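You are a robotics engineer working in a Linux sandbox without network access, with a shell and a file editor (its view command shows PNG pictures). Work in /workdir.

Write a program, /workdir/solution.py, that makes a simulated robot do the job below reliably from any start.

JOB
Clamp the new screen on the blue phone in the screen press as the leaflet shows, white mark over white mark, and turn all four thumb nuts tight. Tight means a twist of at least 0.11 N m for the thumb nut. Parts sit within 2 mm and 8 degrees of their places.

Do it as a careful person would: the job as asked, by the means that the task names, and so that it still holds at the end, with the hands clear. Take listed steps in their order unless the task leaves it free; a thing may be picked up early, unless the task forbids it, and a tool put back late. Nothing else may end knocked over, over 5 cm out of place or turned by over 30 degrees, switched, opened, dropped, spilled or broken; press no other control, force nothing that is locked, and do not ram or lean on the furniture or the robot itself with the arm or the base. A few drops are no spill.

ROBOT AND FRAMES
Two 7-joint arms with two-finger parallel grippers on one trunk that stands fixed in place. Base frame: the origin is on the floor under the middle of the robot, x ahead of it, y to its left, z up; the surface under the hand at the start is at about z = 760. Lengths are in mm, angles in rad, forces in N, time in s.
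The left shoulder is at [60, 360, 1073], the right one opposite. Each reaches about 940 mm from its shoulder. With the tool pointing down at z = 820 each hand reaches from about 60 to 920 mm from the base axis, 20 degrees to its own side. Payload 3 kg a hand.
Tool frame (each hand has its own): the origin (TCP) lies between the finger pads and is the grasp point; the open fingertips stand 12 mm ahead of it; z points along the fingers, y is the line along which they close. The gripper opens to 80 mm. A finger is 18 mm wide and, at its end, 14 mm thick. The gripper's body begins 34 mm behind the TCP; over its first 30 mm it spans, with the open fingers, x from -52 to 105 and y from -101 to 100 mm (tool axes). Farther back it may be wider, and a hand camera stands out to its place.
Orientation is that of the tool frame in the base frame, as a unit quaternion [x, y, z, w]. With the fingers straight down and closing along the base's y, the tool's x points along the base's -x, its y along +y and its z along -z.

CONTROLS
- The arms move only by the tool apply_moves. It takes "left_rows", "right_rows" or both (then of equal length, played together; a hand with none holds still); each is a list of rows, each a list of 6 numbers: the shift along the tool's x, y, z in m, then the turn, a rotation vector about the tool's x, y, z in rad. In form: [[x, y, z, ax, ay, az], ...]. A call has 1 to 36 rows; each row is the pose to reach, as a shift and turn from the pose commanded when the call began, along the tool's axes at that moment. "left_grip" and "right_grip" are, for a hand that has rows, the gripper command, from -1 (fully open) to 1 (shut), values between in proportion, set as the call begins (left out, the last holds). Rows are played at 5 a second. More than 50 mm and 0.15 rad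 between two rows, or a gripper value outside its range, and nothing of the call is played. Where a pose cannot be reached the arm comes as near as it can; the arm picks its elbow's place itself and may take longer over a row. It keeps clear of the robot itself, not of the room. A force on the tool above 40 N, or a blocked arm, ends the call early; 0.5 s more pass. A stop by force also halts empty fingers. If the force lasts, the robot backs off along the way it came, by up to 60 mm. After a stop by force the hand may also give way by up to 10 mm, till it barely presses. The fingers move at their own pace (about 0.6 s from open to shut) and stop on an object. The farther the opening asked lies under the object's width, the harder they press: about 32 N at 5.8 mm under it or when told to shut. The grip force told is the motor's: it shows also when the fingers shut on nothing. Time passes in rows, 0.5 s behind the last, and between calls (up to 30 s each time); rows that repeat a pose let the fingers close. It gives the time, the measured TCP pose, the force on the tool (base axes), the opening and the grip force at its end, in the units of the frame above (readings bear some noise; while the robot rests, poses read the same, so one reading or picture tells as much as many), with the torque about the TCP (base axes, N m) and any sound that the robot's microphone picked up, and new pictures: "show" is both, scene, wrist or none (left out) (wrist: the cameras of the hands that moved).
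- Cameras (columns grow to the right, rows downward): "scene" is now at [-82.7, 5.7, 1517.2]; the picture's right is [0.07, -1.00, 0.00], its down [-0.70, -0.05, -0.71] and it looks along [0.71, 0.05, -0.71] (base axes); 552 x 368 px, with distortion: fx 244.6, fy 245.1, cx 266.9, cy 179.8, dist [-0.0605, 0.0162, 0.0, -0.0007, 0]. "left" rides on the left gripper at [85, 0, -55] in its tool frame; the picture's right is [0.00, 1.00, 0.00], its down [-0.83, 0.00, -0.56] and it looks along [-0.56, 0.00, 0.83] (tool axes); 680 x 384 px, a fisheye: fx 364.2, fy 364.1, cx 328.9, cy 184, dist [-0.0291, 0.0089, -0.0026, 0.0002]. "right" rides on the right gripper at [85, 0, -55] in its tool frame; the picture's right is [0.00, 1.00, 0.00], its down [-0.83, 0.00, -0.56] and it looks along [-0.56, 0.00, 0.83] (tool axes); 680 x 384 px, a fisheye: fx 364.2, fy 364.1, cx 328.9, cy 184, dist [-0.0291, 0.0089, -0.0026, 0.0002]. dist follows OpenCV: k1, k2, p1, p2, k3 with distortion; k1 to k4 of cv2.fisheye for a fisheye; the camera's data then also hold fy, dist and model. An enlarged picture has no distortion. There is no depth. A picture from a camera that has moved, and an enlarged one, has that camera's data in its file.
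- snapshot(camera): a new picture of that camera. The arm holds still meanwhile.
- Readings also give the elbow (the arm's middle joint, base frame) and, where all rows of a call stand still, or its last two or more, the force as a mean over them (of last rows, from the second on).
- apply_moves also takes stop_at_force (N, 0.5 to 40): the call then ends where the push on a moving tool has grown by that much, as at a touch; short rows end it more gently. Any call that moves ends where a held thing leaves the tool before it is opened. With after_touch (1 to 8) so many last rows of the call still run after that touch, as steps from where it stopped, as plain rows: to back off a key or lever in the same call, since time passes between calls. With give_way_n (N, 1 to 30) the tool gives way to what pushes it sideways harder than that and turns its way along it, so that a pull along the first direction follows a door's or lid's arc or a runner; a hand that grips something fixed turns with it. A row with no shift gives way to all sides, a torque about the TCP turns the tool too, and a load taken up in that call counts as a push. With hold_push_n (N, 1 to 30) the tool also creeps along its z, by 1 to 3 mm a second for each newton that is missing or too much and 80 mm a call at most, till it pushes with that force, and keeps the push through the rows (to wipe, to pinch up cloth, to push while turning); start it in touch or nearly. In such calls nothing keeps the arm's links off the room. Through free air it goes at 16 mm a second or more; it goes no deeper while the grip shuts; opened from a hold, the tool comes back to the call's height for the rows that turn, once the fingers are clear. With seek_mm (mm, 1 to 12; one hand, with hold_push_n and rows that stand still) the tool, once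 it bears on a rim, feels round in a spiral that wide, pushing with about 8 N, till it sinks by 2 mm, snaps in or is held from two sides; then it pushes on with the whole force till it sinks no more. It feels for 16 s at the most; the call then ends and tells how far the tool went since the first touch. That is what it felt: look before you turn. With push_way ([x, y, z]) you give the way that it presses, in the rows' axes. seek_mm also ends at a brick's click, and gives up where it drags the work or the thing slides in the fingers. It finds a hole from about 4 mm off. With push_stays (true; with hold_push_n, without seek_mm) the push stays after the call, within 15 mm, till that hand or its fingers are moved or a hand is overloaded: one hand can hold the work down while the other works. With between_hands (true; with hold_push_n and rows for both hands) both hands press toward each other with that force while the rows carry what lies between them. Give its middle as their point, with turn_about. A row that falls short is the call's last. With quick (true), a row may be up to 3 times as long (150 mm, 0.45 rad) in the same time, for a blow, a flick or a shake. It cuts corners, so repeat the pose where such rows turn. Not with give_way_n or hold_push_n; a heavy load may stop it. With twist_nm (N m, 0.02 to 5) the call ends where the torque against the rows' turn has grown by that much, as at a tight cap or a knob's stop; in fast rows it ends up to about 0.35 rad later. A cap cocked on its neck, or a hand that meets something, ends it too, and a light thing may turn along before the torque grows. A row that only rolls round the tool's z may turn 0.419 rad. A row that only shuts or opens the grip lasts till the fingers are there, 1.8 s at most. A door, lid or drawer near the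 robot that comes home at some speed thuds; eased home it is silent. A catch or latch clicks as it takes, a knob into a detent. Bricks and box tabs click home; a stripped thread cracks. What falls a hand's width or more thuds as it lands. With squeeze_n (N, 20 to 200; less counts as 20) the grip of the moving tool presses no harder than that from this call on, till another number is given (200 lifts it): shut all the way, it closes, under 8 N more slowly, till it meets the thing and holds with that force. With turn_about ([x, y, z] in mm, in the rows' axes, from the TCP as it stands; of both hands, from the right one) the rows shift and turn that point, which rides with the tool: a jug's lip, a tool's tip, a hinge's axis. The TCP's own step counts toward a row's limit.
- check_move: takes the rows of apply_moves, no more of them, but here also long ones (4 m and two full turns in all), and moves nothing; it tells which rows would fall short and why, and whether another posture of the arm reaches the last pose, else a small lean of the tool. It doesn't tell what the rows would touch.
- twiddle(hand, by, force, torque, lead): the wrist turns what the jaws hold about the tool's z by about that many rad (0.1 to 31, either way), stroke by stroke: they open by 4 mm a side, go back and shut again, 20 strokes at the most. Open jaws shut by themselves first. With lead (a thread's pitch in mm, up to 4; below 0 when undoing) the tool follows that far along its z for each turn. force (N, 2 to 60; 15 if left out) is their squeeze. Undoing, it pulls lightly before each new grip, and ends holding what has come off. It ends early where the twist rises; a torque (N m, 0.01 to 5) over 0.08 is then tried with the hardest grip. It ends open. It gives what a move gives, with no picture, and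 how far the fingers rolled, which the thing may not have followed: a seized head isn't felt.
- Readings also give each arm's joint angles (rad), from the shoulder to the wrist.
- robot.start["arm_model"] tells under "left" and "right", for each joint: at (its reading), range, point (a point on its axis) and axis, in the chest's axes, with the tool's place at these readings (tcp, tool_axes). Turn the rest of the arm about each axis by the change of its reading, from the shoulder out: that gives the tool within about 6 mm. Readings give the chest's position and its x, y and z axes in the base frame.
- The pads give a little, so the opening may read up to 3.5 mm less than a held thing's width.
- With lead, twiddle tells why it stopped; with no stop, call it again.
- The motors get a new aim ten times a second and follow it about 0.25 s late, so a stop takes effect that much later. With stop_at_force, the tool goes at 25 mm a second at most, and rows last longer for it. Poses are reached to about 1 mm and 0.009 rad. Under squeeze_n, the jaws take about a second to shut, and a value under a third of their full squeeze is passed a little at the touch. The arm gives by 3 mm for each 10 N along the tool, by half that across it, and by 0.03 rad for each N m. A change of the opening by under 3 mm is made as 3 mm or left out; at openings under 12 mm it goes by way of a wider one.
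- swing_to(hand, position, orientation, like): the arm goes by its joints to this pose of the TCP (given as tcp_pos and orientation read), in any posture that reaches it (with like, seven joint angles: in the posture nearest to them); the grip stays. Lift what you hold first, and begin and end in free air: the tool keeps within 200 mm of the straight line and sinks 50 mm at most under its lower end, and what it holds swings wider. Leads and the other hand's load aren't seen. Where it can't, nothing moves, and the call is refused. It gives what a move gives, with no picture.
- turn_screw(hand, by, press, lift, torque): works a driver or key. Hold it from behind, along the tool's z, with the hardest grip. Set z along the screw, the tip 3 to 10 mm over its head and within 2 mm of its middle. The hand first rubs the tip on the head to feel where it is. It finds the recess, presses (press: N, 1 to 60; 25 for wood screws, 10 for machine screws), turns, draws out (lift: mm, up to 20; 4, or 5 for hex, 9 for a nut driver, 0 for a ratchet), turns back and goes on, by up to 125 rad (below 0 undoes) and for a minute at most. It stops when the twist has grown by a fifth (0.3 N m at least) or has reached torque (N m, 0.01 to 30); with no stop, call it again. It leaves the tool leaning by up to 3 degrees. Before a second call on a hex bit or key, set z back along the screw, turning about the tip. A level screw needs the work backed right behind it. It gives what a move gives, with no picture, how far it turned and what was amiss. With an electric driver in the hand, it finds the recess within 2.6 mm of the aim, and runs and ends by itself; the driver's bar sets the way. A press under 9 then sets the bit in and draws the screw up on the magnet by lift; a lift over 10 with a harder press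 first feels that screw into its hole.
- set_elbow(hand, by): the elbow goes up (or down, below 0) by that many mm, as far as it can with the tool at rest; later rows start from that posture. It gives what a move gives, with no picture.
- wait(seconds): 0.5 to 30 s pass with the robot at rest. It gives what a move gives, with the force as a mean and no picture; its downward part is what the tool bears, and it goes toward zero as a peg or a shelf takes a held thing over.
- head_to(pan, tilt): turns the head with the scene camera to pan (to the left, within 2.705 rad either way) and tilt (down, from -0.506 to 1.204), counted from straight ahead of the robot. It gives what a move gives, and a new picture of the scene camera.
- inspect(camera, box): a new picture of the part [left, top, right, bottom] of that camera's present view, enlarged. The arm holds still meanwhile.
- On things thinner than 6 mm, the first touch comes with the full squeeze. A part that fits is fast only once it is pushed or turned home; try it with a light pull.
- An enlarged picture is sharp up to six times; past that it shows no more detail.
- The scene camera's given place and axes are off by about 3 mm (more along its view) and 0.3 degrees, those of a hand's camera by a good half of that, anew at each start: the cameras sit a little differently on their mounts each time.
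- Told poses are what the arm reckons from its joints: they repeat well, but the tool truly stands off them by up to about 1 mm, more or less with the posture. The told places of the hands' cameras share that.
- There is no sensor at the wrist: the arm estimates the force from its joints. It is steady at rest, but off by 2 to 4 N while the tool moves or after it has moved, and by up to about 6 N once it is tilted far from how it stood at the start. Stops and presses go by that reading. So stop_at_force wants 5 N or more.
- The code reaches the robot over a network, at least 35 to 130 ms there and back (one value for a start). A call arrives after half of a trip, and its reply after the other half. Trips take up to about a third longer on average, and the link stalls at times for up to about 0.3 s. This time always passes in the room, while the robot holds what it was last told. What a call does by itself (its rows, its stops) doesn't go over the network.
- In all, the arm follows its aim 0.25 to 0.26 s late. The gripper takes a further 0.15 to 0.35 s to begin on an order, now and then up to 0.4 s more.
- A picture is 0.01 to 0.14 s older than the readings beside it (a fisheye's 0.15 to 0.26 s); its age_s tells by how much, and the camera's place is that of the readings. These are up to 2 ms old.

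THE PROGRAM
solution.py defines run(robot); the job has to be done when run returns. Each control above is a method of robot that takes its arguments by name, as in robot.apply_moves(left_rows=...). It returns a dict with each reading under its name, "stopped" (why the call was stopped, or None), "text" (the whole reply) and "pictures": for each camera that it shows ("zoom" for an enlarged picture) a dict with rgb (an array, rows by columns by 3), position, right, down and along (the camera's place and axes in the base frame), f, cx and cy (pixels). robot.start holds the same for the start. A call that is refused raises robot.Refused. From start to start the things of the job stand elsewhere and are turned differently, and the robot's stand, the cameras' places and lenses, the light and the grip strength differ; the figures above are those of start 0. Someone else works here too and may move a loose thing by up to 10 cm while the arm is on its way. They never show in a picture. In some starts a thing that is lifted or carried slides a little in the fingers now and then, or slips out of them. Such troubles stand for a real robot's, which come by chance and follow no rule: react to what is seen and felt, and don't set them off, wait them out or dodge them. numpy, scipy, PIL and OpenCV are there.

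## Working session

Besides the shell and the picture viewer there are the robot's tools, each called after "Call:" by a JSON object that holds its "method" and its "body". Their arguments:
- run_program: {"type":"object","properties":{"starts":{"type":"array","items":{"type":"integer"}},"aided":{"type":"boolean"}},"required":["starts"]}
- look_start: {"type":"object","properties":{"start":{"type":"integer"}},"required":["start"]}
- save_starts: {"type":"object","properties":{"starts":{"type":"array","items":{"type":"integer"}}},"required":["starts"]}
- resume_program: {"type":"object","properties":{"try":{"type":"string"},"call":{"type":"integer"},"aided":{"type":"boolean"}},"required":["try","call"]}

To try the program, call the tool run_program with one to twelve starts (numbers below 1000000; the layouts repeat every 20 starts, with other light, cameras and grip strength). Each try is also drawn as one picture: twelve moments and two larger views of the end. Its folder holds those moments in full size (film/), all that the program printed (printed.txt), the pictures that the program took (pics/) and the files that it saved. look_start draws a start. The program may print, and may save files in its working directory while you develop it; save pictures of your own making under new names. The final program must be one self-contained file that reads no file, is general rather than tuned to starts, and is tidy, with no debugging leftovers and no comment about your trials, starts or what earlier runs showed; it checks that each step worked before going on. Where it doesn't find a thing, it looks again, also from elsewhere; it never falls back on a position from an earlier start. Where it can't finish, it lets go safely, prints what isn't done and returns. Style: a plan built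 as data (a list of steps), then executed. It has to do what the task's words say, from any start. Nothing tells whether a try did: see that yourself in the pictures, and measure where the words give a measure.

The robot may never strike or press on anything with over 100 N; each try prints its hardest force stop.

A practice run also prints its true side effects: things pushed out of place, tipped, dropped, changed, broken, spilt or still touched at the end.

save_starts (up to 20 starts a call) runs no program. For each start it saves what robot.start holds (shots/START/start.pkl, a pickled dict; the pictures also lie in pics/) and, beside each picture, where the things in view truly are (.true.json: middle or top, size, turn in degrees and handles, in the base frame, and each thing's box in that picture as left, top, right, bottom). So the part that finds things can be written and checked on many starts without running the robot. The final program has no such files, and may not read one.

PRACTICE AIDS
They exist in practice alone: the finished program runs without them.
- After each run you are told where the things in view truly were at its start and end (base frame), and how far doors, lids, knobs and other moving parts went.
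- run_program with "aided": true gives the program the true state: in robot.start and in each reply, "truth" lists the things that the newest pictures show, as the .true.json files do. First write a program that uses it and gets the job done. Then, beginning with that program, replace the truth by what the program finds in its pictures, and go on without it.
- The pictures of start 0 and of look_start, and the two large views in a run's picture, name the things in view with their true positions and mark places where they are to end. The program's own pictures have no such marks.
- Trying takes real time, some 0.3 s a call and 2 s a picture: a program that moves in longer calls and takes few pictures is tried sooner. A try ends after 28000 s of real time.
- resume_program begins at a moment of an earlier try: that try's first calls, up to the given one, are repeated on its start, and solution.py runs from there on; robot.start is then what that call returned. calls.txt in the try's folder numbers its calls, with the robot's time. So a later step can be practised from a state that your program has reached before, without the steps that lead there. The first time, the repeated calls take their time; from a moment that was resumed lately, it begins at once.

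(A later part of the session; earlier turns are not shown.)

```bash
cd /workdir && head -c 29000 src/f_job.py
```

```text
# ---------------------------------------------------------------------------------------- the job

Load = namedtuple("Load", "hand part grip")
TRAVEL_Z = 890
PARK = (380, 440, 1050)
SCAN_Z = 1010
PLAY = 0.6
PITCH = 1.0
TORQUE = 0.145
TURNING_YAW = {"left": -0.8, "right": 0.0}
NUT_SET = PRESS.STUD_TOP - 4
PRESS_STAYS = (1, 1, 0.5, 0.003, 0.003, 0.01)


def raised(stance, z):
    return np.array([*stance[:2], max(stance[2], z), *stance[3:]])


class Job:
    """The steps of the plan, and what they share."""

    def __init__(self, robot):
        self.robot = robot
        self.hands = {side: Hand(robot, side) for side in ("left", "right")}
        self.out = set(self.hands.values())
        self.scene = self.load = self.missing = None

    # ------------------------------------------------------------------------------------ moving

    def route(self, hand, goal):
        """The stances that lead to a goal above everything and around the leaflet."""
        if self.scene is None:
            return [goal]
        up, over = (raised(stance, TRAVEL_Z + 70 * norm(stance[4:])) for stance in (hand.aim, goal))
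        safe_x = self.scene.leaflet[0, 3] - 90
        around = [np.array([min(stance[0], safe_x), *stance[1:]]) for stance in (up, over)]
        routes = [[up, over, goal], [up, *around, over, goal]]
        if self.load is None and norm(goal[:3] - hand.aim[:3]) < 120:
            routes.insert(0, [goal])
        boxes = self.scene.obstacles() + self.scene.supports()

        def clearance(stances):
            return min(room(tool_at(stance), hand.opening, boxes) for stance in between([hand.aim, *stances], 20, 0.2))

        best = max(routes, key=lambda stances: min(clearance(stances), 5))
        return [stance for stance, last in zip(best, [hand.aim, *best]) if norm(stance - last) > 0] or [goal]

    def handiest(self, place):
        return min(self.hands.values(), key=lambda hand: hand.strain(hand.upright(place)) + (hand not in self.out))

    def travel(self, hand, tool, opening=None):
        self.park(self.out - {hand})
        self.out.add(hand)
        hand.go(*self.route(hand, hand.stance_for(tool)), opening=opening)

    def park(self, hands):
        for hand in sorted(hands, key=lambda hand: hand.side):
            hand.go(*self.route(hand, np.array([PARK[0], hand.sign * PARK[1], PARK[2], 0, 0, 0])))
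            self.out.discard(hand)

    def step_back(self, hand, opening=None):
        """Open the fingers, if asked, and draw them straight back."""
        if opening is not None:
            hand.grip(opening)
        hand.go(stance_of(backed(tool_at(hand.aim), STAND_OFF), hand.aim[3]))

    # ------------------------------------------------------------------------------------ looking

    def survey(self):
        """Find the board, the press, the leaflet and the loose parts with the head camera."""
        self.park(self.out)
        lens = self.robot.head_to(pan=0, tilt=0.9)["pictures"]["scene"]
        views = []
        for x, y in product((370, 690), (-360, 30, 420)):
            corners = carry(inv(camera_of(lens)), grid((x - 165, x + 165), (y - 200, y + 200), BOARD_Z))
            picture = self.robot.inspect(camera="scene", box=zoom_box(lens, corners))["pictures"]["zoom"]
            views.append(View(picture["rgb"], camera_of(picture), picture["f"], (picture["cx"], picture["cy"])))
        bench = (220, -560), (900, 620), BOARD_Z + 4
        seen = find_board(from_above(views, *bench))
        if seen.support < 0.4:
            raise Setback("the board is not to be seen")
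        board = self.scene.board if self.scene else level(seen.place, TABLE_Z)
        for view in views:
            view.camera = board @ inv(seen.place) @ view.camera
        top = from_above(views, *bench)
        press = find_press(top, board)
        if self.scene is None:
            if press.support < 0.5:
                raise Setback("the press is not to be seen")
            self.scene = Scene(board, find_leaflet(top, board).place, level(press.place, BOARD_Z))
        elif press.support > 0.5 and norm((press.place - self.scene.press)[:2, 3]) > 5:
            self.scene.press = level(press.place, self.scene.press[2, 3])
        self.scene.renew(find_things(top, self.scene))
        dbg("survey", round(seen.support, 2), round(press.support, 2), [t.part.name[-5:] for t in self.scene.loose])  # DBG

    def calibrate(self, side):
        """Learn how a hand's camera sits by looking at the press from three sides."""
        hand, scene = self.hands[side], self.scene
        first = not any(other.calibrated for other in self.hands.values())
        tools, views, places = [], [], []
        hand.camera_error = np.zeros(6)
        for turn in (0, 1.57, 3.0):
            above = pose(scene.press[:3, 3] + 140 * Z, -hand.sign * turn * Z) @ pose(-12 * X) @ DOWN
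            self.travel(hand, above, opening=0)
            view = hand.look(Box(scene.press, (-62, -94, PRESS.DECK), (62, 94, PRESS.STUD_TOP - 15)))
            guesses = [scene.press @ pose(z * Z, angle * Z) for z in (-8, 0, 8) for angle in (-0.02, 0, 0.02)]
            fit = locate(view, PRESS, guesses, [21 * X, 21 * Y], 1.5, (5, 5, 8, 0.01, 0.01, 0.03))
            if fit.support < 0.55:
                raise Setback(f"the {side} camera does not see the press")
            tools, views, places = tools + [hand.tool], views + [view], places + [fit.place]

        seen_z = np.mean([place[2, 3] for place in places])
        z = seen_z if first and abs(seen_z - scene.press[2, 3]) > 5 else scene.press[2, 3]
        terms = np.vstack([np.c_[-tool[:3, :3], X, Y] for tool in tools])
        rough = np.linalg.lstsq(terms, np.concatenate([place[:3, 3] - z * Z for place in places]), rcond=None)[0]

        def unpack(x):
            press = pose((*rough[3:], z), heading(places[0]) * Z) @ pose((*x[6:8], 0), x[8:])
            return x[:6] + (*rough[:3], 0, 0, 0), press

        def model(x):
            error, press = unpack(x)
            return press, [hand.camera(tool, view.camera[:3, :3], error) for tool, view in zip(tools, views)]

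        x, support = align(views, PRESS, model, (3, 3, 3, 0.005, 0.005, 0.005, 3, 3, 0.002, 0.002, 0.02), 1.5)
        if support < 0.55:
            raise Setback(f"the {side} camera's views of the press do not agree")
        hand.camera_error, press = unpack(x)
        dbg("calibrate", side, round(support, 2), hand.camera_error[:3], hand.camera_error[3:] * 1000, show(press))  # DBG
        if first:
            scene.shift(pose((press - scene.press)[:3, 3]))
        scene.press, hand.calibrated = level(press, z), True

    def press_in(self, view, *blockers):
        """The place of the press, which is loose, in a picture that shows it."""
        view = view.behind(*self.scene.stack(), *blockers)
        fit = locate(view, PRESS, [self.scene.press], [4 * X, 4 * Y], 1, PRESS_STAYS)
        if fit.support < 0.55:
            guesses = [self.scene.press @ pose(turn=angle * Z) for angle in np.linspace(-0.15, 0.15, 15)]
            fit = locate(view, PRESS, guesses, [20 * X, 20 * Y], 1.3, PRESS_STAYS)
        dbg("  press", round(fit.support, 2), show(fit.place), pic=(view, [(PRESS, fit.place)]))  # DBG
        if fit.support < 0.45:
            raise Setback("the press is not where it was")
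        return fit.place

    def follow_press(self, hand, *blockers):
        """Take a picture of the press and note where it is now. Returns the picture and the fitted place."""
        view = hand.look(Box(self.scene.press, (-56, -88, PRESS.DECK), (56, 88, PRESS.STUD_TOP)))
        press = self.press_in(view, *blockers)
        self.scene.press = level(press, self.scene.press[2, 3])
        return view, press

    def looks_aside(self, hand, thing, tool):
        """Pictures of a thing from either side of the tool's pose, the easier side first."""
        scene = self.scene
        above = pose((*thing.place[:2, 3], max(TRAVEL_Z, thing.place[2, 3] + 90)), hand.stance_for(tool)[3] * Z) @ DOWN

        def effort(at):
            return hand.strain(at) + crowding(scene, at, 80) + at[0, 3] / 1000

        sides = sorted((above @ pose(y * Y) for y in (-55, 55)), key=effort)
        for aside in sides[:1 + int(effort(sides[1]) < np.inf)]:
            self.travel(hand, aside, opening=min(80, thing.part.size[1] + 10))
            yield hand.look(thing.box(35), [] if scene.in_press(thing) else [PRESS.box(scene.press)])

    def scan(self, part, point):
        """Look around a point with a hand camera for more parts of a kind. Returns whether any were found."""
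        scene = self.scene
        above = pose((max(point[0] - 55, 360), point[1], SCAN_Z))
        region = Box(pose((*point[:2], BOARD_Z)), (-120, -140, 0), (180, 140, 40))
        hand, views = self.handiest(above), []
        for y in (-50, 50):
            self.travel(hand, above @ pose(y * Y) @ DOWN, opening=80)
            views.append(hand.look(region, [LEAFLET.box(scene.leaflet)]))
        listed = len(scene.loose)
        for fit in find_fallen(views, part, region):
            dbg("scan", part.name, round(fit.support, 2), show(fit.place), scene.is_new(views, part, fit), pic=fit.support > 0.5 and (views[1], [(part, fit.place)]))  # DBG
            if scene.is_new(views, part, fit):
                scene.loose.append(Thing(part, fit.place))
        return len(scene.loose) > listed

    def seek(self, part):
        """Look for a part of which none is listed: from the head, then with a hand all along the bench."""
        self.survey()
        points = [self.scene.press[:3, 3], *carry(self.scene.board, grid([-30], (-110, 110, -330, 330), 0))]
        if not self.scene.spare(part) and not any(self.scan(part, point) for point in points):
            raise Setback(f"no {part.name} is to be found")

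    # ------------------------------------------------------------------------------------ taking

    def choose(self, part, seat):
        """A loose part of this kind, a hand for it, and a grasp."""

        def effort(pair):
            thing, hand = pair
            tool = hand.upright(thing.place)
            return (hand.strain(tool) + norm(hand.from_shoulder(tool)) / 200 + (hand not in self.out) +
                    (0 if seat is None else hand.strain(hand.upright(seat))) +
                    20 * thing.failures.total() + 10 * thing.failures[hand] - 100 * self.scene.in_press(thing))

        for thing, hand in sorted(product(self.scene.spare(part), self.hands.values()), key=effort):
            for grasp in grasps(self.scene, hand, thing, seat)[:1]:
                return thing, hand, grasp
        return None

    def measure(self, hand, thing, tool):
        """A first look at a thing, from beside the tool's pose. Its close neighbours are measured too."""
        part, scene = thing.part, self.scene
        guesses = postures(part, level(thing.place, thing.place[2, 3]), (-6, 0, 6)) + [thing.place]
        if part.symmetry == 1:
            guesses += [guess @ pose(turn=np.pi * Z) for guess in guesses]
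        for view in self.looks_aside(hand, thing, tool):
            fit = locate(view, part, guesses, [14 * X, 14 * Y], 1.3, LYING_ANYHOW)
            dbg("look1", part.name, hand.side, round(fit.support, 2), show(fit.place), pic=(view, [(part, fit.place)]))  # DBG
            if fit.support > 0.65:
                break
        else:
            self.miss(thing)
        thing.place = fit.place
        for other in scene.loose:
            if other is not thing and thing.box().distance(other.box().skin(10)).min() < 30:
                fit = locate(view, other.part, postures(other.part, other.place, (0,)), [6 * X, 6 * Y], 1.3, LYING_FLAT)
                other.place = fit.place if fit.support > 0.8 else other.place
        return view

    def miss(self, thing):
        self.scene.loose.remove(thing)
        self.missing = thing
        raise Setback(f"the {thing.part.name} is not where it was")

    def reachable_grasp(self, hand, thing, seat):
        for grasp in grasps(self.scene, hand, thing, seat):
            way = self.route(hand, hand.stance_for(backed(grasp.tool, STAND_OFF)))
            if hand.can_follow(way + [hand.stance_for(grasp.tool)]):
                return grasp
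        return None

    def take(self, thing, hand, grasp, seat):
        """Measure a thing in two looks, grasp it and lift it, unless the looks leave no way to grasp it."""
        part, scene = thing.part, self.scene
        thing.failures[hand] += 1
        first_view = self.measure(hand, thing, grasp.tool)
        if not (grasp := self.reachable_grasp(hand, thing, seat)):
            return
        self.travel(hand, backed(grasp.tool, STAND_OFF), opening=grasp.opening)
        view = hand.look(thing.box(12))
        fit = refine([first_view, view], part, thing.place, LYING_ANYHOW, 3)
        dbg("look2", round(fit.support, 2), show(fit.place), pic=(view, [(part, fit.place)]))  # DBG
        if fit.support < 0.6:
            self.miss(thing)
        thing.place = fit.place
        if not (grasp := self.reachable_grasp(hand, thing, seat)):
            return
        self.travel(hand, backed(grasp.tool, STAND_OFF - 10), opening=grasp.opening)
        dbg("grasp", hand.stance_for(grasp.tool), grasp.opening, "hold", stance_of(inv(thing.place) @ grasp.tool, 0),  # DBG
            "room", round(room(grasp.tool, grasp.opening, scene.obstacles(thing)), 1))  # DBG
        if hand.feel_to(hand.stance_for(grasp.tool)) > 1.5:
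            self.step_back(hand)
            raise Setback(f"the fingers met something on the way to the {part.name}")
        hand.grip(0)
        if not hand.has(part):
            self.step_back(hand, grasp.opening)
            raise Setback(f"the fingers missed the {part.name}")
        grip = inv(hand.tool) @ thing.place
        self.load = Load(hand, part, pose(-carry(grip, (part.height + part.collar) / 2 * Z)[1] * Y) @ grip)
        scene.loose.remove(thing)
        if thing.place[2, 3] > scene.board[2, 3] + 11 and slope(thing.place) < 0.03 and not scene.in_press(thing):
            scene.risers.append(Box(thing.place, (*5 - part.size[:2] / 2, -8), (*part.size[:2] / 2 - 5, 0)))
        dbg("gripped", hand.opening, hand.force)  # DBG
        self.step_back(hand)

    def drag(self, hand, thing, place):
        """Slide a thing to a place close by, with the fingertips pressing lightly on its top."""
        top = hand.upright(thing.place @ pose((thing.part.height - thing.part.sunk) * Z))

        def effort(tool):
            return hand.strain(tool) + crowding(self.scene, tool, 4, thing)

        tool = min((top @ pose(turn=angle * Z) for angle in (0, 0.5, -0.5, 1, -1, 1.5)), key=effort)
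        if effort(tool) == np.inf:
            raise Setback(f"the fingers find no room at the {thing.part.name}")
        self.travel(hand, backed(tool, 25), opening=4)
        hand.grip(4)
        hand.feel_to(hand.stance_for(backed(tool, 2)))
        pressing = backed(tool, -2.5)
        hand.go(hand.stance_for(pressing), step=1)
        hand.go(hand.stance_for(pose((*(place - thing.place)[:2, 3], 0)) @ pressing), step=2)
        hand.rest()
        dbg("dragged", (place - thing.place)[:2, 3], hand.force)  # DBG
        thing.place = place
        self.step_back(hand)

    def make_room(self, part):
        """Drag a part that is too hemmed in to be grasped a little way into the open."""
        thing = min(self.scene.spare(part), key=lambda thing: thing.failures.total())
        hand = self.handiest(thing.place)
        thing.failures[hand] += 1
        self.measure(hand, thing, hand.upright(thing.place))
        if not grasps(self.scene, hand, thing, None):
            self.drag(hand, thing, roomier(self.scene, thing))

    def fetch(self, part, seat):
        """Get a part into a hand that reaches the seat, by way of the other hand if need be."""
        for _ in range(6):
            if self.load:
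                break
            if not self.scene.spare(part):
                self.seek(part)
            elif choice := self.choose(part, seat):
                self.take(*choice, seat)
            elif choice := self.choose(part, None):
                self.take(*choice, None)
                if self.load:
                    self.put_aside(self.hands.values())
            else:
                self.make_room(part)
        if not self.load:
            raise Setback(f"no {part.name} can be grasped")

    # ------------------------------------------------------------------------------------ laying

    def best_pose(self, seat):
        """Of the equal ways to seat the load, the one that suits the arm best."""
        hand, part, grip = self.load

        def effort(place):
            tool = pose(8 * Z) @ place @ inv(grip)
            turn = abs(hand.stance_for(tool)[3] - hand.aim[3])
            return hand.strain(tool) + min(crowding(self.scene, tool, hand.opening + 8), 50) + 0.3 * turn

        return min(alike(part, seat), key=effort)

    def see_load(self):
        """Measure how the load sits in the fingers. Returns whether it was seen."""
        hand, part, grip = self.load
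        view = hand.look(part.box(hand.tool @ grip, 8))
        place = hand.tool @ grip
        kept = locate(view, part, [place], [5 * hand.tool[:3, 0]], 0.7, (1.5, 1.5, 0.4, 0.03, 0.015, 0.15))
        spans = [12 * hand.tool[:3, 0], 6 * hand.tool[:3, 2]]
        square = hand.tool @ frame(grip[:3, 3], (DOWN @ level(DOWN @ grip, 0))[:3, :3])
        tips = [pose(turn=angle * (inv(base) @ hand.tool)[:3, 1]) for base in (place, square)
                for angle in np.linspace(-0.3, 0.3, 11)]
        slid = locate(view, part, [base @ tip for base, tip in zip([place] * 11 + [square] * 11, tips)], spans, 1, LYING_ANYHOW)
        fit = slid if slid.support > kept.support + 0.08 else kept
        dbg("  load", round(kept.support, 2), delta(inv(place) @ kept.place), "|", round(slid.support, 2), delta(inv(place) @ slid.place), pic=(view, [(part, fit.place)]))  # DBG
        if not hand.has(part):
            raise Setback(f"the {part.name} has slipped out of the fingers")
        if fit.support > 0.45:
            self.load = Load(hand, part, inv(hand.tool) @ fit.place)
        return fit.support > 0.45

    def lowest(self, tool, hand):
        """The tool's pose, raised as far as the fingertips need to stay clear of what lies below."""
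        for rise in np.arange(-0.3, 9, 0.4):
            if min(room(pose(rise * Z) @ tool, hand.opening + spare, self.scene.supports()) for spare in (2, 9)) > 0.3:
                break
        return pose(rise * Z) @ tool

    def let_go(self):
        hand, part, grip = self.load
        thing, self.load = Thing(part, hand.tool @ grip), None
        self.scene.loose.append(thing)
        self.step_back(hand, part.size[1] + 8)
        return thing

    def put_aside(self, hands):
        """Leave the load on a free spot of the board."""
        hand, part, grip = self.load
        tool = self.best_pose(free_spot(self.scene, hands, part)) @ inv(grip)
        self.travel(hand, pose(STAND_OFF * Z) @ tool)
        hand.feel_to(hand.stance_for(self.lowest(tool, hand)), slow=15)
        self.let_go()

    def set_in(self, seat):
        """Bring the load over its seat in the press, line it up by sight, lower it and let go."""
        hand, part, scene = self.load.hand, self.load.part, self.scene
        seat = inv(scene.press) @ self.best_pose(scene.press @ seat)
        guide = PRESS.STUD_TOP + 4 if part in (BAR, WASHER, NUT) else PRESS.PIN_TOP

        def tool_for(press, height):
            place = press @ pose((height - seat[2, 3]) * Z) @ seat
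            return place @ inv(self.load.grip)

        self.travel(hand, tool_for(scene.press, PRESS.STUD_TOP + 10))
        if guide < PRESS.STUD_TOP and hand.feel_to(hand.stance_for(tool_for(scene.press, guide + 6)), slow=1):
            self.step_back(hand)
            raise Setback(f"the {part.name} met something above the press")
        for _ in range(5):
            if not self.see_load():
                break
            held = hand.tool @ self.load.grip
            _, press = self.follow_press(hand, part.box(held))
            if not part.symmetry:
                seat = seat @ pose(turn=heading(inv(press @ seat) @ held) * Z)
            hover = hand.stance_for(tool_for(press, guide + 6))
            change = hover - hand.aim
            hand.go(hover, step=10)
            dbg("  hover", change[:3], change[3:] * 1000)  # DBG
            if norm(change[:3]) < 3 and norm(change[3:]) < 0.04:
                goal = hand.stance_for(self.lowest(tool_for(press, seat[2, 3] + (part is SCREEN)), hand))
                short = hand.feel_to(goal, slow=12)
                dbg("  down", round(short, 1), (hand.stance - goal)[:3], hand.force)  # DBG
                if part is SCREEN and not short:
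                    hand.settle(goal)
                    dbg("  settled", (hand.stance - goal)[:4], hand.force)  # DBG
                if short < 2.5:
                    return self.let_go()
                hand.go(hover)
        self.put_aside([hand])
        raise Setback(f"the {part.name} does not go into its seat")

    def check(self, hand, thing, seat):
        """Measure a thing that was just let go, from a second place too if it seems amiss."""
        part, scene = thing.part, self.scene
        views = [hand.look(part.box(scene.press @ seat, 22))]
        near = min(alike(part, scene.press @ seat), key=lambda place: abs(heading(inv(place) @ thing.place)))
        guess = near if part.symmetry else level(thing.place, near[2, 3])
        fit = locate(views[0], part, [guess], [2 * X, 2 * Y], 0.7, (1.5, 1.5, 1, 0.02, 0.015, 0.1))
        if part in (PHONE, SCREEN):
            scene.press = level(self.press_in(views[0], part.box(fit.place)), scene.press[2, 3])
        sideways, height = misfit(part, fit.place, scene.press @ seat)
        dbg("check", round(fit.support, 2), delta(inv(scene.press @ seat) @ fit.place), round(height, 2), pic=(views[0], [(part, fit.place)]))  # DBG
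        dbg("      ", truth(self, part.name.split()[-1], near=scene.press))  # DBG
        if fit.support < 0.55 or sideways > 1.5 or height > 3:
            views.append(next(self.looks_aside(hand, thing, hand.tool)))
            fit = refine(views, part, fit.place, LYING_ANYHOW, 2)
            dbg("check2", round(fit.support, 2), delta(inv(scene.press @ seat) @ fit.place), pic=(views[1], [(part, fit.place)]))  # DBG
        if fit.support < 0.5:
            self.miss(thing)
        thing.place = fit.place

    def lay(self, part, x, y, z, angle=0.0):
        """Put a part into the press at this place in the press's frame. Only the screen has no guides."""
        scene = self.scene
        seat = level(scene.laid[-1].place, z) if part is SCREEN else pose((x, y, z), angle * Z)
        for _ in range(5):
            place = scene.press @ seat
            thing = next((thing for thing in scene.spare(part) if max(misfit(part, thing.place, place)) < 3.5), None)
            if thing is None:
                self.fetch(part, place)
                self.check(self.load.hand, self.set_in(seat), seat)
            elif part is SCREEN and misfit(part, thing.place, place)[0] > 1.6:
                hand = self.handiest(place)
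                self.drag(hand, thing, place)
                self.check(hand, thing, seat)
            else:
                play = np.clip((thing.place - place)[:2, 3], -PLAY, PLAY)
                scene.loose.remove(thing)
                scene.laid.append(Thing(part, inv(scene.press) @ pose((*play, 0)) @ place))
                return
        raise Setback(f"the {part.name} does not sit well")

    # ------------------------------------------------------------------------------------ screwing

    def nut_on(self, stud):
        return min((thing for thing in self.scene.laid if thing.part is NUT),
                   key=lambda thing: norm(thing.place[:2, 3] - stud))

    def reach_nut(self, stud):
        """Measure how high the nut stands on a stud, and bring the open fingers around it."""
        scene, nut = self.scene, self.nut_on(stud)
        hand = self.handiest(scene.press @ nut.place)
        yaw = pose(turn=TURNING_YAW[hand.side] * Z)[:3, :3]
        above = frame(carry(scene.press @ nut.place, (STAND_OFF + 20) * Z), yaw) @ DOWN
        self.travel(hand, above, opening=NUT.size[1] + 9)
        view, press = self.follow_press(hand)
        guesses = [press @ pose((*stud, nut.place[2, 3]), k * np.pi / 18 * Z) for k in range(3)]
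        fit = locate(view, NUT, guesses, [6 * Z], 0.7, (0.4, 0.4, 2, 0.02, 0.02, 0.2))
        dbg("nut", stud, round(fit.support, 2), delta(inv(press) @ fit.place), round(nut.turns, 2), pic=(view, [(NUT, fit.place)]))  # DBG
        if fit.support < 0.55:
            raise Setback("a thumb nut is not to be seen on its stud")
        nut.place = pose((*stud, (inv(press) @ fit.place)[2, 3]))
        goal = hand.stance_for(frame(carry(press @ nut.place, (NUT.collar + 3 + TIP) * Z), yaw) @ DOWN)
        hand.go(raised(goal, goal[2] + 20))
        if hand.feel_to(goal) > 1.5:
            self.step_back(hand)
            raise Setback("the fingers met something at a thumb nut")
        hand.grip(NUT.size[1] + 9, squeeze=200)
        return hand

    def run_down(self, stud, turns):
        """Turn the nut on a stud till it has made so many turns in all. Returns whether it got tight first."""
        nut = self.nut_on(stud)
        hand, stopped = self.reach_nut(stud), None
        while not stopped and (angle := 2 * np.pi * (turns - nut.turns)) > 0.5:
            reply = self.robot.twiddle(hand=hand.side, by=angle, force=15, torque=TORQUE, lead=PITCH)
            hand.take_over(reply)
            dbg("twiddle", round(angle, 1), reply["fingers rolled"], reply["strokes"], reply["stopped"], hand.stance, reply["clock"])  # DBG
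            stopped = reply["stopped"]
            nut.turns += max(float(reply["fingers rolled"]), 0.1) / (2 * np.pi)
        self.step_back(hand)
        if stopped and "torque" not in stopped:
            raise Setback(f"a thumb nut could not be turned: {stopped}")
        return bool(stopped)

    def stands_tight(self, stud):
        """Give a nut up to one more turn. Returns whether it took the torque almost at once."""
        nut = self.nut_on(stud)
        before = nut.turns
        return self.run_down(stud, before + 1) and nut.turns - before < 0.2

    def tighten(self, studs, washer_top):
        """Go round the nuts, till none gives any more; each must then stand on its washer."""
        if not any(all([self.stands_tight(stud) for stud in studs]) for _ in range(8)):
            raise Setback("the thumb nuts do not get tight")
        if any(self.nut_on(stud).place[2, 3] > washer_top + 2.5 for stud in studs):
            raise Setback("a thumb nut has jammed above its washer")

    # ------------------------------------------------------------------------------------ mishaps

    def recover(self):
        """Take stock after a setback: look for what has gone missing, or else survey the bench anew."""
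        if self.load:
            hand, part, grip = self.load
            hand.grip(0)
            if not hand.has(part):
                self.load, self.missing = None, Thing(part, hand.tool @ grip)
        missing, self.missing = self.missing, None
        if not (missing and self.scan(missing.part, missing.place[:3, 3])):
            self.survey()

    def finish(self):
        """Put down whatever is held and draw both hands back."""
        if self.load and self.load.hand.has(self.load.part):
            self.put_aside([self.load.hand])
        self.park(self.out)
```

```bash
cd /workdir && tail -c +29001 src/f_job.py; cat src/g_plan.py; cat dev/dbg.py; cat build.py
```

```text
# ---------------------------------------------------------------------------------------- the plan

Step = namedtuple("Step", "name action arguments")
ATTEMPTS = 5
LENGTHWISE = np.pi / 2
BED_Z = PRESS.DECK
PHONE_Z = BED_Z + BED_PAD.height
SCREEN_Z = PHONE_Z + PHONE.height
CUSHION_Z = SCREEN_Z + SCREEN.height - 0.5
PLATE_Z = CUSHION_Z + CUSHION.height
BAR_Z = PLATE_Z + PLATE.height
WASHER_Z = BAR_Z + BAR.height
NUT_Z = WASHER_Z + WASHER.height
CROSSWISE = {"far left": (43, 40), "near right": (-43, -40), "far right": (43, -40), "near left": (-43, 40)}

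PLAN = [
    Step("survey the bench", Job.survey, ()),
    Step("calibrate the right camera", Job.calibrate, ("right",)),
    Step("calibrate the left camera", Job.calibrate, ("left",)),
    Step("lay the bed pad", Job.lay, (BED_PAD, 0, 0, BED_Z, LENGTHWISE)),
    Step("lay the phone", Job.lay, (PHONE, 0, 0, PHONE_Z, LENGTHWISE)),
    Step("lay the screen, mark over mark", Job.lay, (SCREEN, 0, 0, SCREEN_Z, LENGTHWISE)),
    Step("lay the cushion pad", Job.lay, (CUSHION, 0, 0, CUSHION_Z, LENGTHWISE)),
    Step("lay the press plate", Job.lay, (PLATE, 0, 0, PLATE_Z, LENGTHWISE)),
    Step("lay the right bar", Job.lay, (BAR, 0, -40, BAR_Z)),
    Step("lay the left bar", Job.lay, (BAR, 0, 40, BAR_Z)),
    *(Step(f"lay the {name} washer", Job.lay, (WASHER, *stud, WASHER_Z)) for name, stud in CROSSWISE.items()),
    *(Step(f"set the {name} nut on its stud", Job.lay, (NUT, *stud, NUT_SET)) for name, stud in CROSSWISE.items()),
    *(Step(f"run the {name} nut down to {turns} turns", Job.run_down, (stud, turns))
      for turns in (3, 4.5) for name, stud in CROSSWISE.items()),
    Step("tighten the nuts crosswise", Job.tighten, (list(CROSSWISE.values()), NUT_Z)),
]


def attempt(job, action, *arguments):
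    """Do one thing. Returns whether it worked."""
    try:
        action(job, *arguments)
    except (Setback, job.robot.Refused) as setback:
        print(f"Setback: {setback}.")
        return False
    return True


def run(robot):
    robot = Spy(robot)  # DBG
    job = Job(robot)
    job = resumed(robot) or job  # DBG
    for number, step in enumerate(PLAN):
        if number < FIRST: continue  # DBG
        dbg("==", number, step.name, save_state(job, number))  # DBG
        if not any((k == 0 or attempt(job, Job.recover)) and attempt(job, step.action, *step.arguments)
                   for k in range(ATTEMPTS)):
            print(f"Not done: {step.name}, and the {len(PLAN) - number - 1} steps after it.")
            break
    else:
        print("The screen is clamped and all four nuts are tight.")
    attempt(job, Job.finish)


# DEBUG HELPERS
import pickle, time
from PIL import Image
np.set_printoptions(precision=2, suppress=True, linewidth=200)
_N = [0]
_LOG = open("log.txt", "w")
def show(T): return f'{T[:3,3]} h {np.degrees(heading(T)):.1f} t {np.degrees(slope(T)):.1f}'
def delta(T): return f'{T[:3,3]} {np.degrees(turn_of(T)).round(1)}'
def dbg(*a, pic=None):
    tag = ""
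    if pic:
        _N[0] += 1
        v, items = pic
        tag = f"#{_N[0]}"
        pickle.dump(dict(jpg=cv2.imencode(".png", v.rgb)[1], camera=v.camera, focal=v.focal, centre=v.centre,
                         blockers=[(b.place, b.half) for b in v.blockers],
                         items=[(getattr(s, "name", "press"), p) for s, p in items]), open(f"v{_N[0]:03d}.pk", "wb"))
    print(*a, tag, file=_LOG, flush=True)
_print = print
def print(*a, **k):
    _print(*a, **k)
    if "file" not in k: _print(*a, file=_LOG, flush=True)

_STD = ('clock', 'left_', 'right_', 'chest', 'head', 'left joints', 'right joints')
class Spy:
    """Logs every call."""
    def __init__(s, robot): s._r = robot; s._truth = []; s.calls = 0; s.start = robot.start; s.Refused = robot.Refused; s.f = open("replies.txt", "w"); s.last = robot.start
    def __getattr__(s, name):
        fn = getattr(s._r, name)
        def call(**k):
            s.calls += 1
            o = fn(**k)
            side = next((d for d in ("left", "right") if d + "_rows" in k or k.get("hand") == d), None)
            ex = " | ".join(l for l in o["text"].split("\n") if not l.startswith(_STD))[:300] if name != "inspect" else ""
            ks = {a: (len(b), np.array(b[-1]) * [1000, 1000, 1000, 1, 1, 1]) if "rows" in a else b for a, b in k.items()}
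            rd = [o.get("clock")] + ([np.array(o[side + "_tcp_pos"]), np.array(o[side + "_wrist_force"]), o[side + "_gripper_width"], np.array(o[side + "_joint angles"])] if side and side + "_tcp_pos" in o else [])
            _print(s.calls, name, ks, *rd, ex, file=s.f, flush=True)
            if o.get("truth"): s._truth = o["truth"]
            if "clock" in o: s.last = o
            return o
        return call
def truth(job, *names, near=None):
    T = getattr(job.robot, "_truth", [])
    near = job.scene.press if near is None else near
    return "TRUE " + "; ".join(f'{t["name"].split()[-1]} {t["centre"]} {t["yaw"]} {t["tilt"]} {t["foot_top_z"]}' for t in T if any(n in t["name"] for n in names) and norm(np.subtract(t["centre"][:2], near[:2, 3])) < 75) if T else ""
def save_state(job, number):
    r = job.robot
    for o in (job, *job.hands.values()): o.robot = None
    for h in job.hands.values(): h.lens = dict(h.lens, rgb=np.empty(h.lens["rgb"].shape[:2] + (0,)))
    class P(pickle.Pickler):
        def persistent_id(s, o): return o.name if isinstance(o, Part) else ("class", o.__name__) if isinstance(o, type) and o.__name__ in ("Job", "Hand", "Scene", "Thing", "Box", "Load") else None
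    with open(f"state{number:02d}.pk", "wb") as f: P(f).dump(job)
    for o in (job, *job.hands.values()): o.robot = r
    return f"call {r.calls} clock {r.last.get('clock')}"
def load_state(robot, path):
    class U(pickle.Unpickler):
        def persistent_load(s, i): return globals()[i[1]] if isinstance(i, tuple) else next(p for p in globals().values() if isinstance(p, Part) and p.name == i)
    job = U(open(path, "rb")).load()
    for o in (job, *job.hands.values()): o.robot = robot
    return job
FIRST, RESUME = 0, None
def resumed(robot):
    return load_state(robot, f"/workdir/runs/{RESUME}/state{FIRST:02d}.pk") if RESUME else None
_Job = Job.__init__
def _init(self, robot):
    if not RESUME: _Job(self, robot)
Job.__init__ = _init
import glob,sys,re
src=''.join(open(f).read() for f in sorted(glob.glob('/workdir/src/*.py')))
if 'final' in sys.argv:
    src=''.join(l for l in src.splitlines(True) if '# DBG' not in l)
else:
    src+=open('/workdir/dev/dbg.py').read()
    for a in sys.argv[1:]: src+='\n'+(open(a).read() if a.endswith('.py') else a)+'\n'
open('/workdir/solution.py','w').write(src);compile(src,'solution.py','exec');print(len(src.splitlines()),'lines')
```

```bash
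cd /workdir && ls runs | tail -15; cat dev/sum.py; sed -n '/== 18 /,$p' runs/026_start42/log.txt | grep -v "  press" | cut -c1-200
```

```text
024_start38
024_start39
025_start27
026_start32
026_start39
026_start40
026_start41
026_start42
026_start43
026_start44
026_start45
026_start46
026_start47
026_start48
026_start49
import re,glob,sys,numpy as np
np.set_printoptions(precision=2,suppress=True,linewidth=200)
n=lambda s:[float(x) for x in re.findall(r'-?\d+\.\d*',s)]
for f in sorted(glob.glob(f'runs/{sys.argv[1]}_*/log.txt')):
    L=open(f).read().split('\n');z={};turns={};k=None;step='';scr=[];ph=''
    for i,l in enumerate(L):
        if l.startswith('=='): step=l
        if l.startswith('nut '): k=l[4:l.index(')')+1];v=n(l[l.index(')'):]);z[k]=v[3];turns[k]=v[-1];z0=z[k]
        if l.startswith('twiddle'): z[k]-=float(l.split()[2])/6.283;turns[k]+=float(l.split()[2])/6.283
        if 'screen' in step and l.startswith('check'): scr.append(n(l)[1:4]+n(l)[4:7])
        if 'lay the phone' in step and l.startswith('check'): ph=np.array(n(l)[1:3]+n(l)[6:7])
    print(f[9:16],np.array(list(z.values())),round(np.mean(list(z.values()) or [0]),2),np.array(list(turns.values())),'phone',ph,'screen',np.array(scr[-1]) if scr else '',len(scr))
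== 18 run the far left nut down to 3 turns call 404 clock 519.6 
nut (43, 40) 0.97 [42.94 40.06 65.87] [-0.1 -0.4 21.8] 0.0 #81
twiddle 18.8 17.453 7 None [609.5   30.3  848.6   -1.76   0.    -0.  ] 592.6 
twiddle 1.4 1.396 2 None [609.5   30.1  848.2   -1.06   0.01  -0.01] 614.8 
== 19 run the near right nut down to 3 turns call 414 clock 615.8 
nut (-43, -40) 0.99 [-42.96 -39.95  65.77] [-0.2 -0.1 -0.4] 0.0 #83
twiddle 18.8 17.628 7 None [523.3  -49.7  847.9   -1.93   0.01   0.01] 688.6 
twiddle 1.2 1.222 2 None [523.8  -49.9  847.1   -1.06   0.01   0.01] 710.2 
== 20 run the far right nut down to 3 turns call 424 clock 711.1 
nut (43, -40) 1.0 [ 42.96 -40.    65.67] [-0.  -0.2  2.9] 0.0 #85
twiddle 18.8 17.453 7 None [609.1  -50.2  848.3   -1.75  -0.01  -0.  ] 785.3 
twiddle 1.4 1.396 2 None [609.3  -49.8  847.9   -1.05  -0.02   0.  ] 806.9 
== 21 run the near left nut down to 3 turns call 434 clock 807.9 
nut (-43, 40) 0.92 [-43.02  40.    65.98] [-0.2 -0.2 28.8] 0.0 #87
twiddle 18.8 17.453 7 None [523.3   30.8  847.5   -1.75  -0.01   0.01] 881.6 
twiddle 1.4 1.396 2 None [523.3   30.3  847.5   -1.06  -0.     0.01] 904.1 
== 22 run the far left nut down to 4.5 turns call 444 clock 905.1 
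nut (43, 40) 1.0 [42.96 40.05 62.85] [-0.2 -0.4 21.3] 3.0 #89
twiddle 9.4 9.425 5 None [609.4   30.4  846.9   -0.01   0.01   0.  ] 954.6 
== 23 run the near right nut down to 4.5 turns call 453 clock 955.6 
nut (-43, -40) 1.0 [-42.91 -39.95  62.72] [-0.2 -0.1 22.9] 3.0 #91
twiddle 9.4 9.425 5 None [522.7  -49.5  845.4   -0.01   0.     0.  ] 1004.2 
== 24 run the far right nut down to 4.5 turns call 462 clock 1005.2 
nut (43, -40) 1.0 [ 42.95 -40.03  62.71] [-0.1 -0.2  9. ] 3.0 #93
twiddle 9.4 9.425 5 None [609.2  -49.6  846.2   -0.01   0.01  -0.  ] 1054.2 
== 25 run the near left nut down to 4.5 turns call 471 clock 1055.3 
nut (-43, 40) 0.93 [-42.93  40.02  62.96] [ 0.  -0.2  7. ] 3.0 #95
twiddle 9.4 9.425 5 None [523.2   30.3  846.7   -0.01   0.     0.  ] 1104.3 
== 26 tighten the nuts crosswise call 480 clock 1105.3 
nut (43, 40) 0.99 [42.96 40.06 61.3 ] [-0.1 -0.3 19.7] 4.5 #97
twiddle 6.3 6.283 4 None [608.7  30.1 845.4  -0.   -0.    0. ] 1142.6 
nut (-43, -40) 1.0 [-42.91 -39.92  61.24] [-0.1 -0.1 22.1] 4.5 #99
twiddle 6.3 6.283 4 None [523.1  -49.7  843.6   -0.    -0.01  -0.01] 1183.3 
nut (43, -40) 0.99 [ 42.98 -40.03  61.18] [-0.  -0.2  6.9] 4.5 #101
twiddle 6.3 6.283 4 None [609.1  -50.   845.    -0.     0.01  -0.  ] 1221.6 
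nut (-43, 40) 0.94 [-42.94  39.97  61.4 ] [-0.1 -0.2  8.4] 4.5 #103
twiddle 6.3 6.283 4 None [523.5   30.4  846.    -0.     0.01   0.01] 1260.1 
nut (43, 40) 0.98 [42.99 40.08 60.22] [-0.2 -0.3 20. ] 5.5 #105
twiddle 6.3 2.723 4 the twist at the wrist rose to the torque asked for [609.2   30.2  844.3    0.99  -0.     0.  ] 1294.8 
nut (-43, -40) 0.99 [-42.94 -39.94  60.31] [-0.1 -0.1 22.1] 5.5 #107
twiddle 6.3 2.897 4 the twist at the wrist rose to the torque asked for [522.5  -50.   844.5    0.92   0.     0.  ] 1332.5 
nut (43, -40) 0.97 [ 43.   -40.04  60.17] [-0.  -0.2  6.9] 5.5 #109
twiddle 6.3 6.283 4 None [609.1  -49.8  843.4   -0.01   0.     0.01] 1372.2 
nut (-43, 40) 0.9 [-42.96  40.    60.45] [-0.  -0.2  9.7] 5.5 #111
twiddle 6.3 3.613 4 the twist at the wrist rose to the torque asked for [523.2   30.3  844.1   -0.13  -0.    -0.  ] 1410.8 
nut (43, 40) 0.96 [42.95 40.02 59.88] [-0.  -0.4  2.4] 5.93 #113
twiddle 6.3 0.209 2 the twist at the wrist rose to the torque asked for [609.8   29.7  844.5   -0.44  -0.     0.  ] 1432.9 
nut (-43, -40) 0.99 [-42.9  -39.96  59.75] [-0.2 -0.1 13.9] 5.96 #115
twiddle 6.3 0.908 2 the twist at the wrist rose to the torque asked for [523.2  -49.5  844.7    0.11   0.    -0.  ] 1457.8 
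nut (43, -40) 0.98 [ 43.   -40.    59.13] [-0.1 -0.2 14. ] 6.5 #117
twiddle 6.3 0.733 2 the twist at the wrist rose to the torque asked for [608.4  -49.9  844.1    0.17  -0.     0.01] 1482.6 
nut (-43, 40) 0.87 [-43.01  39.96  59.97] [ 0.1 -0.2  6. ] 6.07 #119
twiddle 6.3 0.035 2 the twist at the wrist rose to the torque asked for [523.2   30.2  844.4   -0.15   0.     0.  ] 1504.1 
The screen is clamped and all four nuts are tight.
```

```bash
cd /workdir && sed -n '/== 18 /,$p' runs/026_start39/log.txt | grep -v "  press" | cut -c1-200; grep twiddle runs/026_start42/replies.txt | tail -3 | cut -c1-700; ls runs/026_start42 | grep -v "^v\|^state"
```

```text
== 18 run the far left nut down to 3 turns call 433 clock 563.9 
nut (43, 40) 1.0 [42.96 39.74 65.9 ] [0.1 0.1 0.6] 0.0 #87
twiddle 18.8 18.85 7 None [710.3   79.7  851.    -3.95  -0.01   0.  ] 645.8 
== 19 run the near right nut down to 3 turns call 443 clock 646.9 
nut (-43, -40) 0.97 [-43.27 -40.12  65.4 ] [ 0.1 -0.4 -0.3] 0.0 #89
twiddle 18.8 18.85 7 None [623.8   -0.3  848.    -3.95   0.01   0.  ] 724.1 
== 20 run the far right nut down to 3 turns call 453 clock 725.1 
nut (43, -40) 1.0 [ 43.   -39.85  65.74] [-0.4 -0.3 -0.5] 0.0 #91
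twiddle 18.8 18.85 7 None [709.4    0.   848.1   -3.96   0.01  -0.  ] 803.1 
== 21 run the near left nut down to 3 turns call 463 clock 804.1 
nut (-43, 40) 1.0 [-43.27  40.1   65.78] [-0.2 -0.4 22.8] 0.0 #93
twiddle 18.8 18.85 7 None [623.9   79.5  848.1   -3.95   0.01  -0.  ] 882.0 
== 22 run the far left nut down to 4.5 turns call 473 clock 883.0 
nut (43, 40) 1.0 [42.63 39.43 63.57] [ 0.7 -0.2 20.8] 3.0 #95
twiddle 9.4 9.425 4 None [709.6   79.7  847.5   -3.94   0.01   0.  ] 927.2 
== 23 run the near right nut down to 4.5 turns call 483 clock 928.2 
nut (-43, -40) 0.99 [-43.35 -40.25  62.59] [ 0.1 -0.6  7.6] 3.0 #97
twiddle 9.4 9.425 4 None [623.9   -0.3  845.6   -3.95  -0.     0.  ] 972.0 
== 24 run the far right nut down to 4.5 turns call 493 clock 973.2 
nut (43, -40) 0.99 [ 43.   -39.9   62.76] [-0.3 -0.3  5.2] 3.0 #99
twiddle 9.4 9.425 4 None [709.3   -0.   846.2   -3.94  -0.    -0.01] 1017.0 
== 25 run the near left nut down to 4.5 turns call 503 clock 1018.0 
nut (-43, 40) 1.0 [-43.27  40.08  62.68] [-0.3 -0.5 19.6] 3.0 #101
twiddle 9.4 9.425 4 None [622.9   80.1  846.    -3.94   0.    -0.  ] 1062.0 
== 26 tighten the nuts crosswise call 513 clock 1063.0 
nut (43, 40) 0.99 [42.96 39.9  61.39] [-0.   0.1 -0.8] 4.5 #103
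twiddle 6.3 3.386 4 the twist at the wrist rose to the torque asked for [709.5   80.   845.5   -1.04  -0.     0.  ] 1104.1 
nut (-43, -40) 0.97 [-43.32 -40.14  61.05] [ 0.  -0.5  6. ] 4.5 #105
twiddle 6.3 6.283 3 None [623.8   -0.5  844.4   -3.95  -0.    -0.01] 1133.3 
nut (43, -40) 0.98 [ 43.01 -39.88  61.23] [-0.3 -0.4  9.8] 4.5 #107
twiddle 6.3 6.283 3 None [709.7   -0.3  844.9   -3.94   0.     0.  ] 1167.0 
nut (-43, 40) 0.99 [-43.27  40.07  61.34] [-0.  -0.5 -8.5] 4.5 #109
twiddle 6.3 2.321 3 the twist at the wrist rose to the torque asked for [623.7  79.8 846.2  -2.5   0.    0. ] 1201.9 
nut (43, 40) 1.0 [42.91 39.84 60.89] [ 0.   0.1 12.6] 5.04 #111
twiddle 6.3 0.192 2 the twist at the wrist rose to the torque asked for [709.3   80.1  846.1   -1.01   0.    -0.  ] 1225.3 
nut (-43, -40) 1.0 [-43.25 -40.1   59.99] [ 0.  -0.4  6.8] 5.5 #113
twiddle 6.3 2.426 3 the twist at the wrist rose to the torque asked for [623.6  -0.5 844.5  -3.4   0.    0. ] 1251.4 
nut (43, -40) 0.98 [ 42.99 -39.9   60.43] [-0.3 -0.4  7. ] 5.5 #115
twiddle 6.3 5.323 4 the twist at the wrist rose to the torque asked for [709.9    0.1  844.8   -2.28  -0.     0.  ] 1292.2 
nut (-43, 40) 0.99 [-43.25  40.08  61.04] [-0.2 -0.4 12.6] 4.87 #117
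twiddle 6.3 0.209 2 the twist at the wrist rose to the torque asked for [623.9   79.1  845.5   -0.99   0.     0.  ] 1315.1 
nut (43, 40) 0.99 [42.97 39.89 60.87] [ 0.   0.2 27.7] 5.07 #119
twiddle 6.3 3.351 6 the twist at the wrist rose to the torque asked for [709.5   79.8  845.8   -1.03  -0.01  -0.  ] 1360.9 
nut (-43, -40) 1.0 [-43.23 -40.08  60.01] [ 0.1 -0.3 -0.3] 5.89 #121
twiddle 6.3 5.48 6 the twist at the wrist rose to the torque asked for [623.4   -0.3  844.4   -1.81   0.01   0.  ] 1412.2 
nut (43, -40) 0.99 [ 43.05 -39.88  59.75] [-0.3 -0.4 -0.7] 6.35 #123
twiddle 6.3 2.147 3 the twist at the wrist rose to the torque asked for [709.5   -0.1  845.    -2.41   0.     0.  ] 1438.5 
nut (-43, 40) 1.0 [-43.26  40.09  61.88] [-0.2 -0.4 19.2] 4.9 #125
twiddle 6.3 5.079 4 the twist at the wrist rose to the torque asked for [622.7   79.5  844.9   -2.74   0.     0.  ] 1476.8 
nut (43, 40) 0.98 [42.95 39.83 60.46] [0.1 0.1 7.6] 5.6 #127
twiddle 6.3 1.065 3 the twist at the wrist rose to the torque asked for [709.    79.5  845.8   -1.85   0.     0.  ] 1503.7 
nut (-43, -40) 1.0 [-43.26 -40.1   59.98] [ 0.1 -0.4 -4. ] 6.76 #129
twiddle 6.3 3.229 3 the twist at the wrist rose to the torque asked for [623.2   -0.2  844.4   -3.48   0.    -0.  ] 1532.0 
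nut (43, -40) 0.99 [ 43.02 -39.93  59.34] [-0.3 -0.3 17.3] 6.69 #131
twiddle 6.3 0.855 2 the twist at the wrist rose to the torque asked for [709.2   -0.3  844.3   -0.82   0.     0.  ] 1558.7 
nut (-43, 40) 0.99 [-43.28  40.05  61.05] [-0.1 -0.4 -1.6] 5.71 #133
twiddle 6.3 3.578 6 the twist at the wrist rose to the torque asked for [623.2   79.8  845.4   -1.44   0.01   0.  ] 1607.5 
nut (43, 40) 1.0 [42.98 39.88 60.32] [ 0.   0.2 31.4] 5.77 #135
twiddle 6.3 0.017 2 the twist at the wrist rose to the torque asked for [708.8   80.   845.5   -0.89   0.     0.  ] 1629.1 
nut (-43, -40) 1.0 [-43.27 -40.14  59.88] [ 0.1 -0.4  9.8] 7.27 #137
twiddle 6.3 2.426 3 the twist at the wrist rose to the torque asked for [622.9   -0.5  844.8   -2.72  -0.    -0.  ] 1655.7 
nut (43, -40) 1.0 [ 43.05 -39.88  59.54] [-0.3 -0.4 11.8] 6.83 #139
twiddle 6.3 1.693 3 the twist at the wrist rose to the torque asked for [709.1    0.   844.9   -1.63   0.    -0.  ] 1682.5 
nut (-43, 40) 1.0 [-43.28  40.08  60.72] [-0.2 -0.4 10.8] 6.28 #141
twiddle 6.3 0.279 2 the twist at the wrist rose to the torque asked for [623.7   78.9  844.9   -1.15  -0.    -0.  ] 1704.9 
nut (43, 40) 0.99 [43.01 39.95 60.36] [0.1 0.3 2.4] 5.79 #143
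twiddle 6.3 0.035 2 the twist at the wrist rose to the torque asked for [709.5   79.7  845.3   -0.81  -0.     0.  ] 1726.0 
nut (-43, -40) 0.99 [-43.28 -40.15  59.67] [ 0.2 -0.4 -3.2] 7.66 #145
twiddle 6.3 1.274 2 the twist at the wrist rose to the torque asked for [623.2    0.1  844.1   -1.21   0.01   0.  ] 1752.9 
nut (43, -40) 0.98 [ 43.04 -39.89  59.46] [-0.4 -0.4 -2. ] 7.09 #147
twiddle 6.3 0.977 2 the twist at the wrist rose to the torque asked for [708.9    0.2  843.9   -0.82  -0.    -0.  ] 1776.6 
nut (-43, 40) 0.98 [-43.25  40.05  60.69] [-0.1 -0.4  1.5] 6.32 #149
twiddle 6.3 0.035 2 the twist at the wrist rose to the torque asked for [623.8   79.5  844.9   -0.87  -0.     0.  ] 1798.2 
nut (43, 40) 0.99 [42.99 39.92 60.24] [ 0.   0.2 15.3] 5.8 #151
twiddle 6.3 0.017 2 the twist at the wrist rose to the torque asked for [709.4   80.   845.7   -0.81  -0.    -0.  ] 1819.2 
nut (-43, -40) 0.98 [-43.23 -40.12  59.61] [ 0.2 -0.4 -5.2] 7.86 #153
twiddle 6.3 0.838 2 the twist at the wrist rose to the torque asked for [623.4  -0.3 844.1  -1.7   0.    0. ] 1846.5 
nut (43, -40) 0.99 [ 43.   -39.85  59.56] [-0.3 -0.4  0. ] 7.25 #155
twiddle 6.3 0.977 2 the twist at the wrist rose to the torque asked for [708.7    0.3  844.6   -0.83   0.     0.  ] 1871.0 
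nut (-43, 40) 0.99 [-43.28  40.06  60.81] [-0.1 -0.4 22.2] 6.34 #157
twiddle 6.3 0.035 2 the twist at the wrist rose to the torque asked for [623.8   79.7  845.1   -0.84   0.     0.  ] 1892.1 
The screen is clamped and all four nuts are tight.
569 twiddle {'hand': 'right', 'by': 6.283185307179586, 'force': 15, 'torque': 0.145, 'lead': 1.0} 1457.8 [523.2 -49.5 844.7] [ 2.7 -1.7  0.9] 39.6 [-1.43 -0.89  1.98  2.11  1.08  0.94 -0.2 ] fingers rolled: 0.908 | strokes: 2 | stopped: the twist at the wrist rose to the torque asked for
578 twiddle {'hand': 'right', 'by': 6.283185307179586, 'force': 15, 'torque': 0.145, 'lead': 1.0} 1482.6 [608.4 -49.9 844.1] [ 0.7 -0.2  0.4] 38.8 [-1.69 -0.99  2.05  1.83  1.04  1.04 -0.25] fingers rolled: 0.733 | strokes: 2 | stopped: the twist at the wrist rose to the torque asked for
587 twiddle {'hand': 'right', 'by': 6.283185307179586, 'force': 15, 'torque': 0.145, 'lead': 1.0} 1504.1 [523.2  30.2 844.4] [1.9 0.1 0.9] 37.6 [-1.42 -0.99  2.    1.93  1.09  1.03  0.21] fingers rolled: 0.035 | strokes: 2 | stopped: the twist at the wrist rose to the torque asked for
calls.txt
film
film.png
log.txt
pics
printed.txt
replies.txt
solution.py
```

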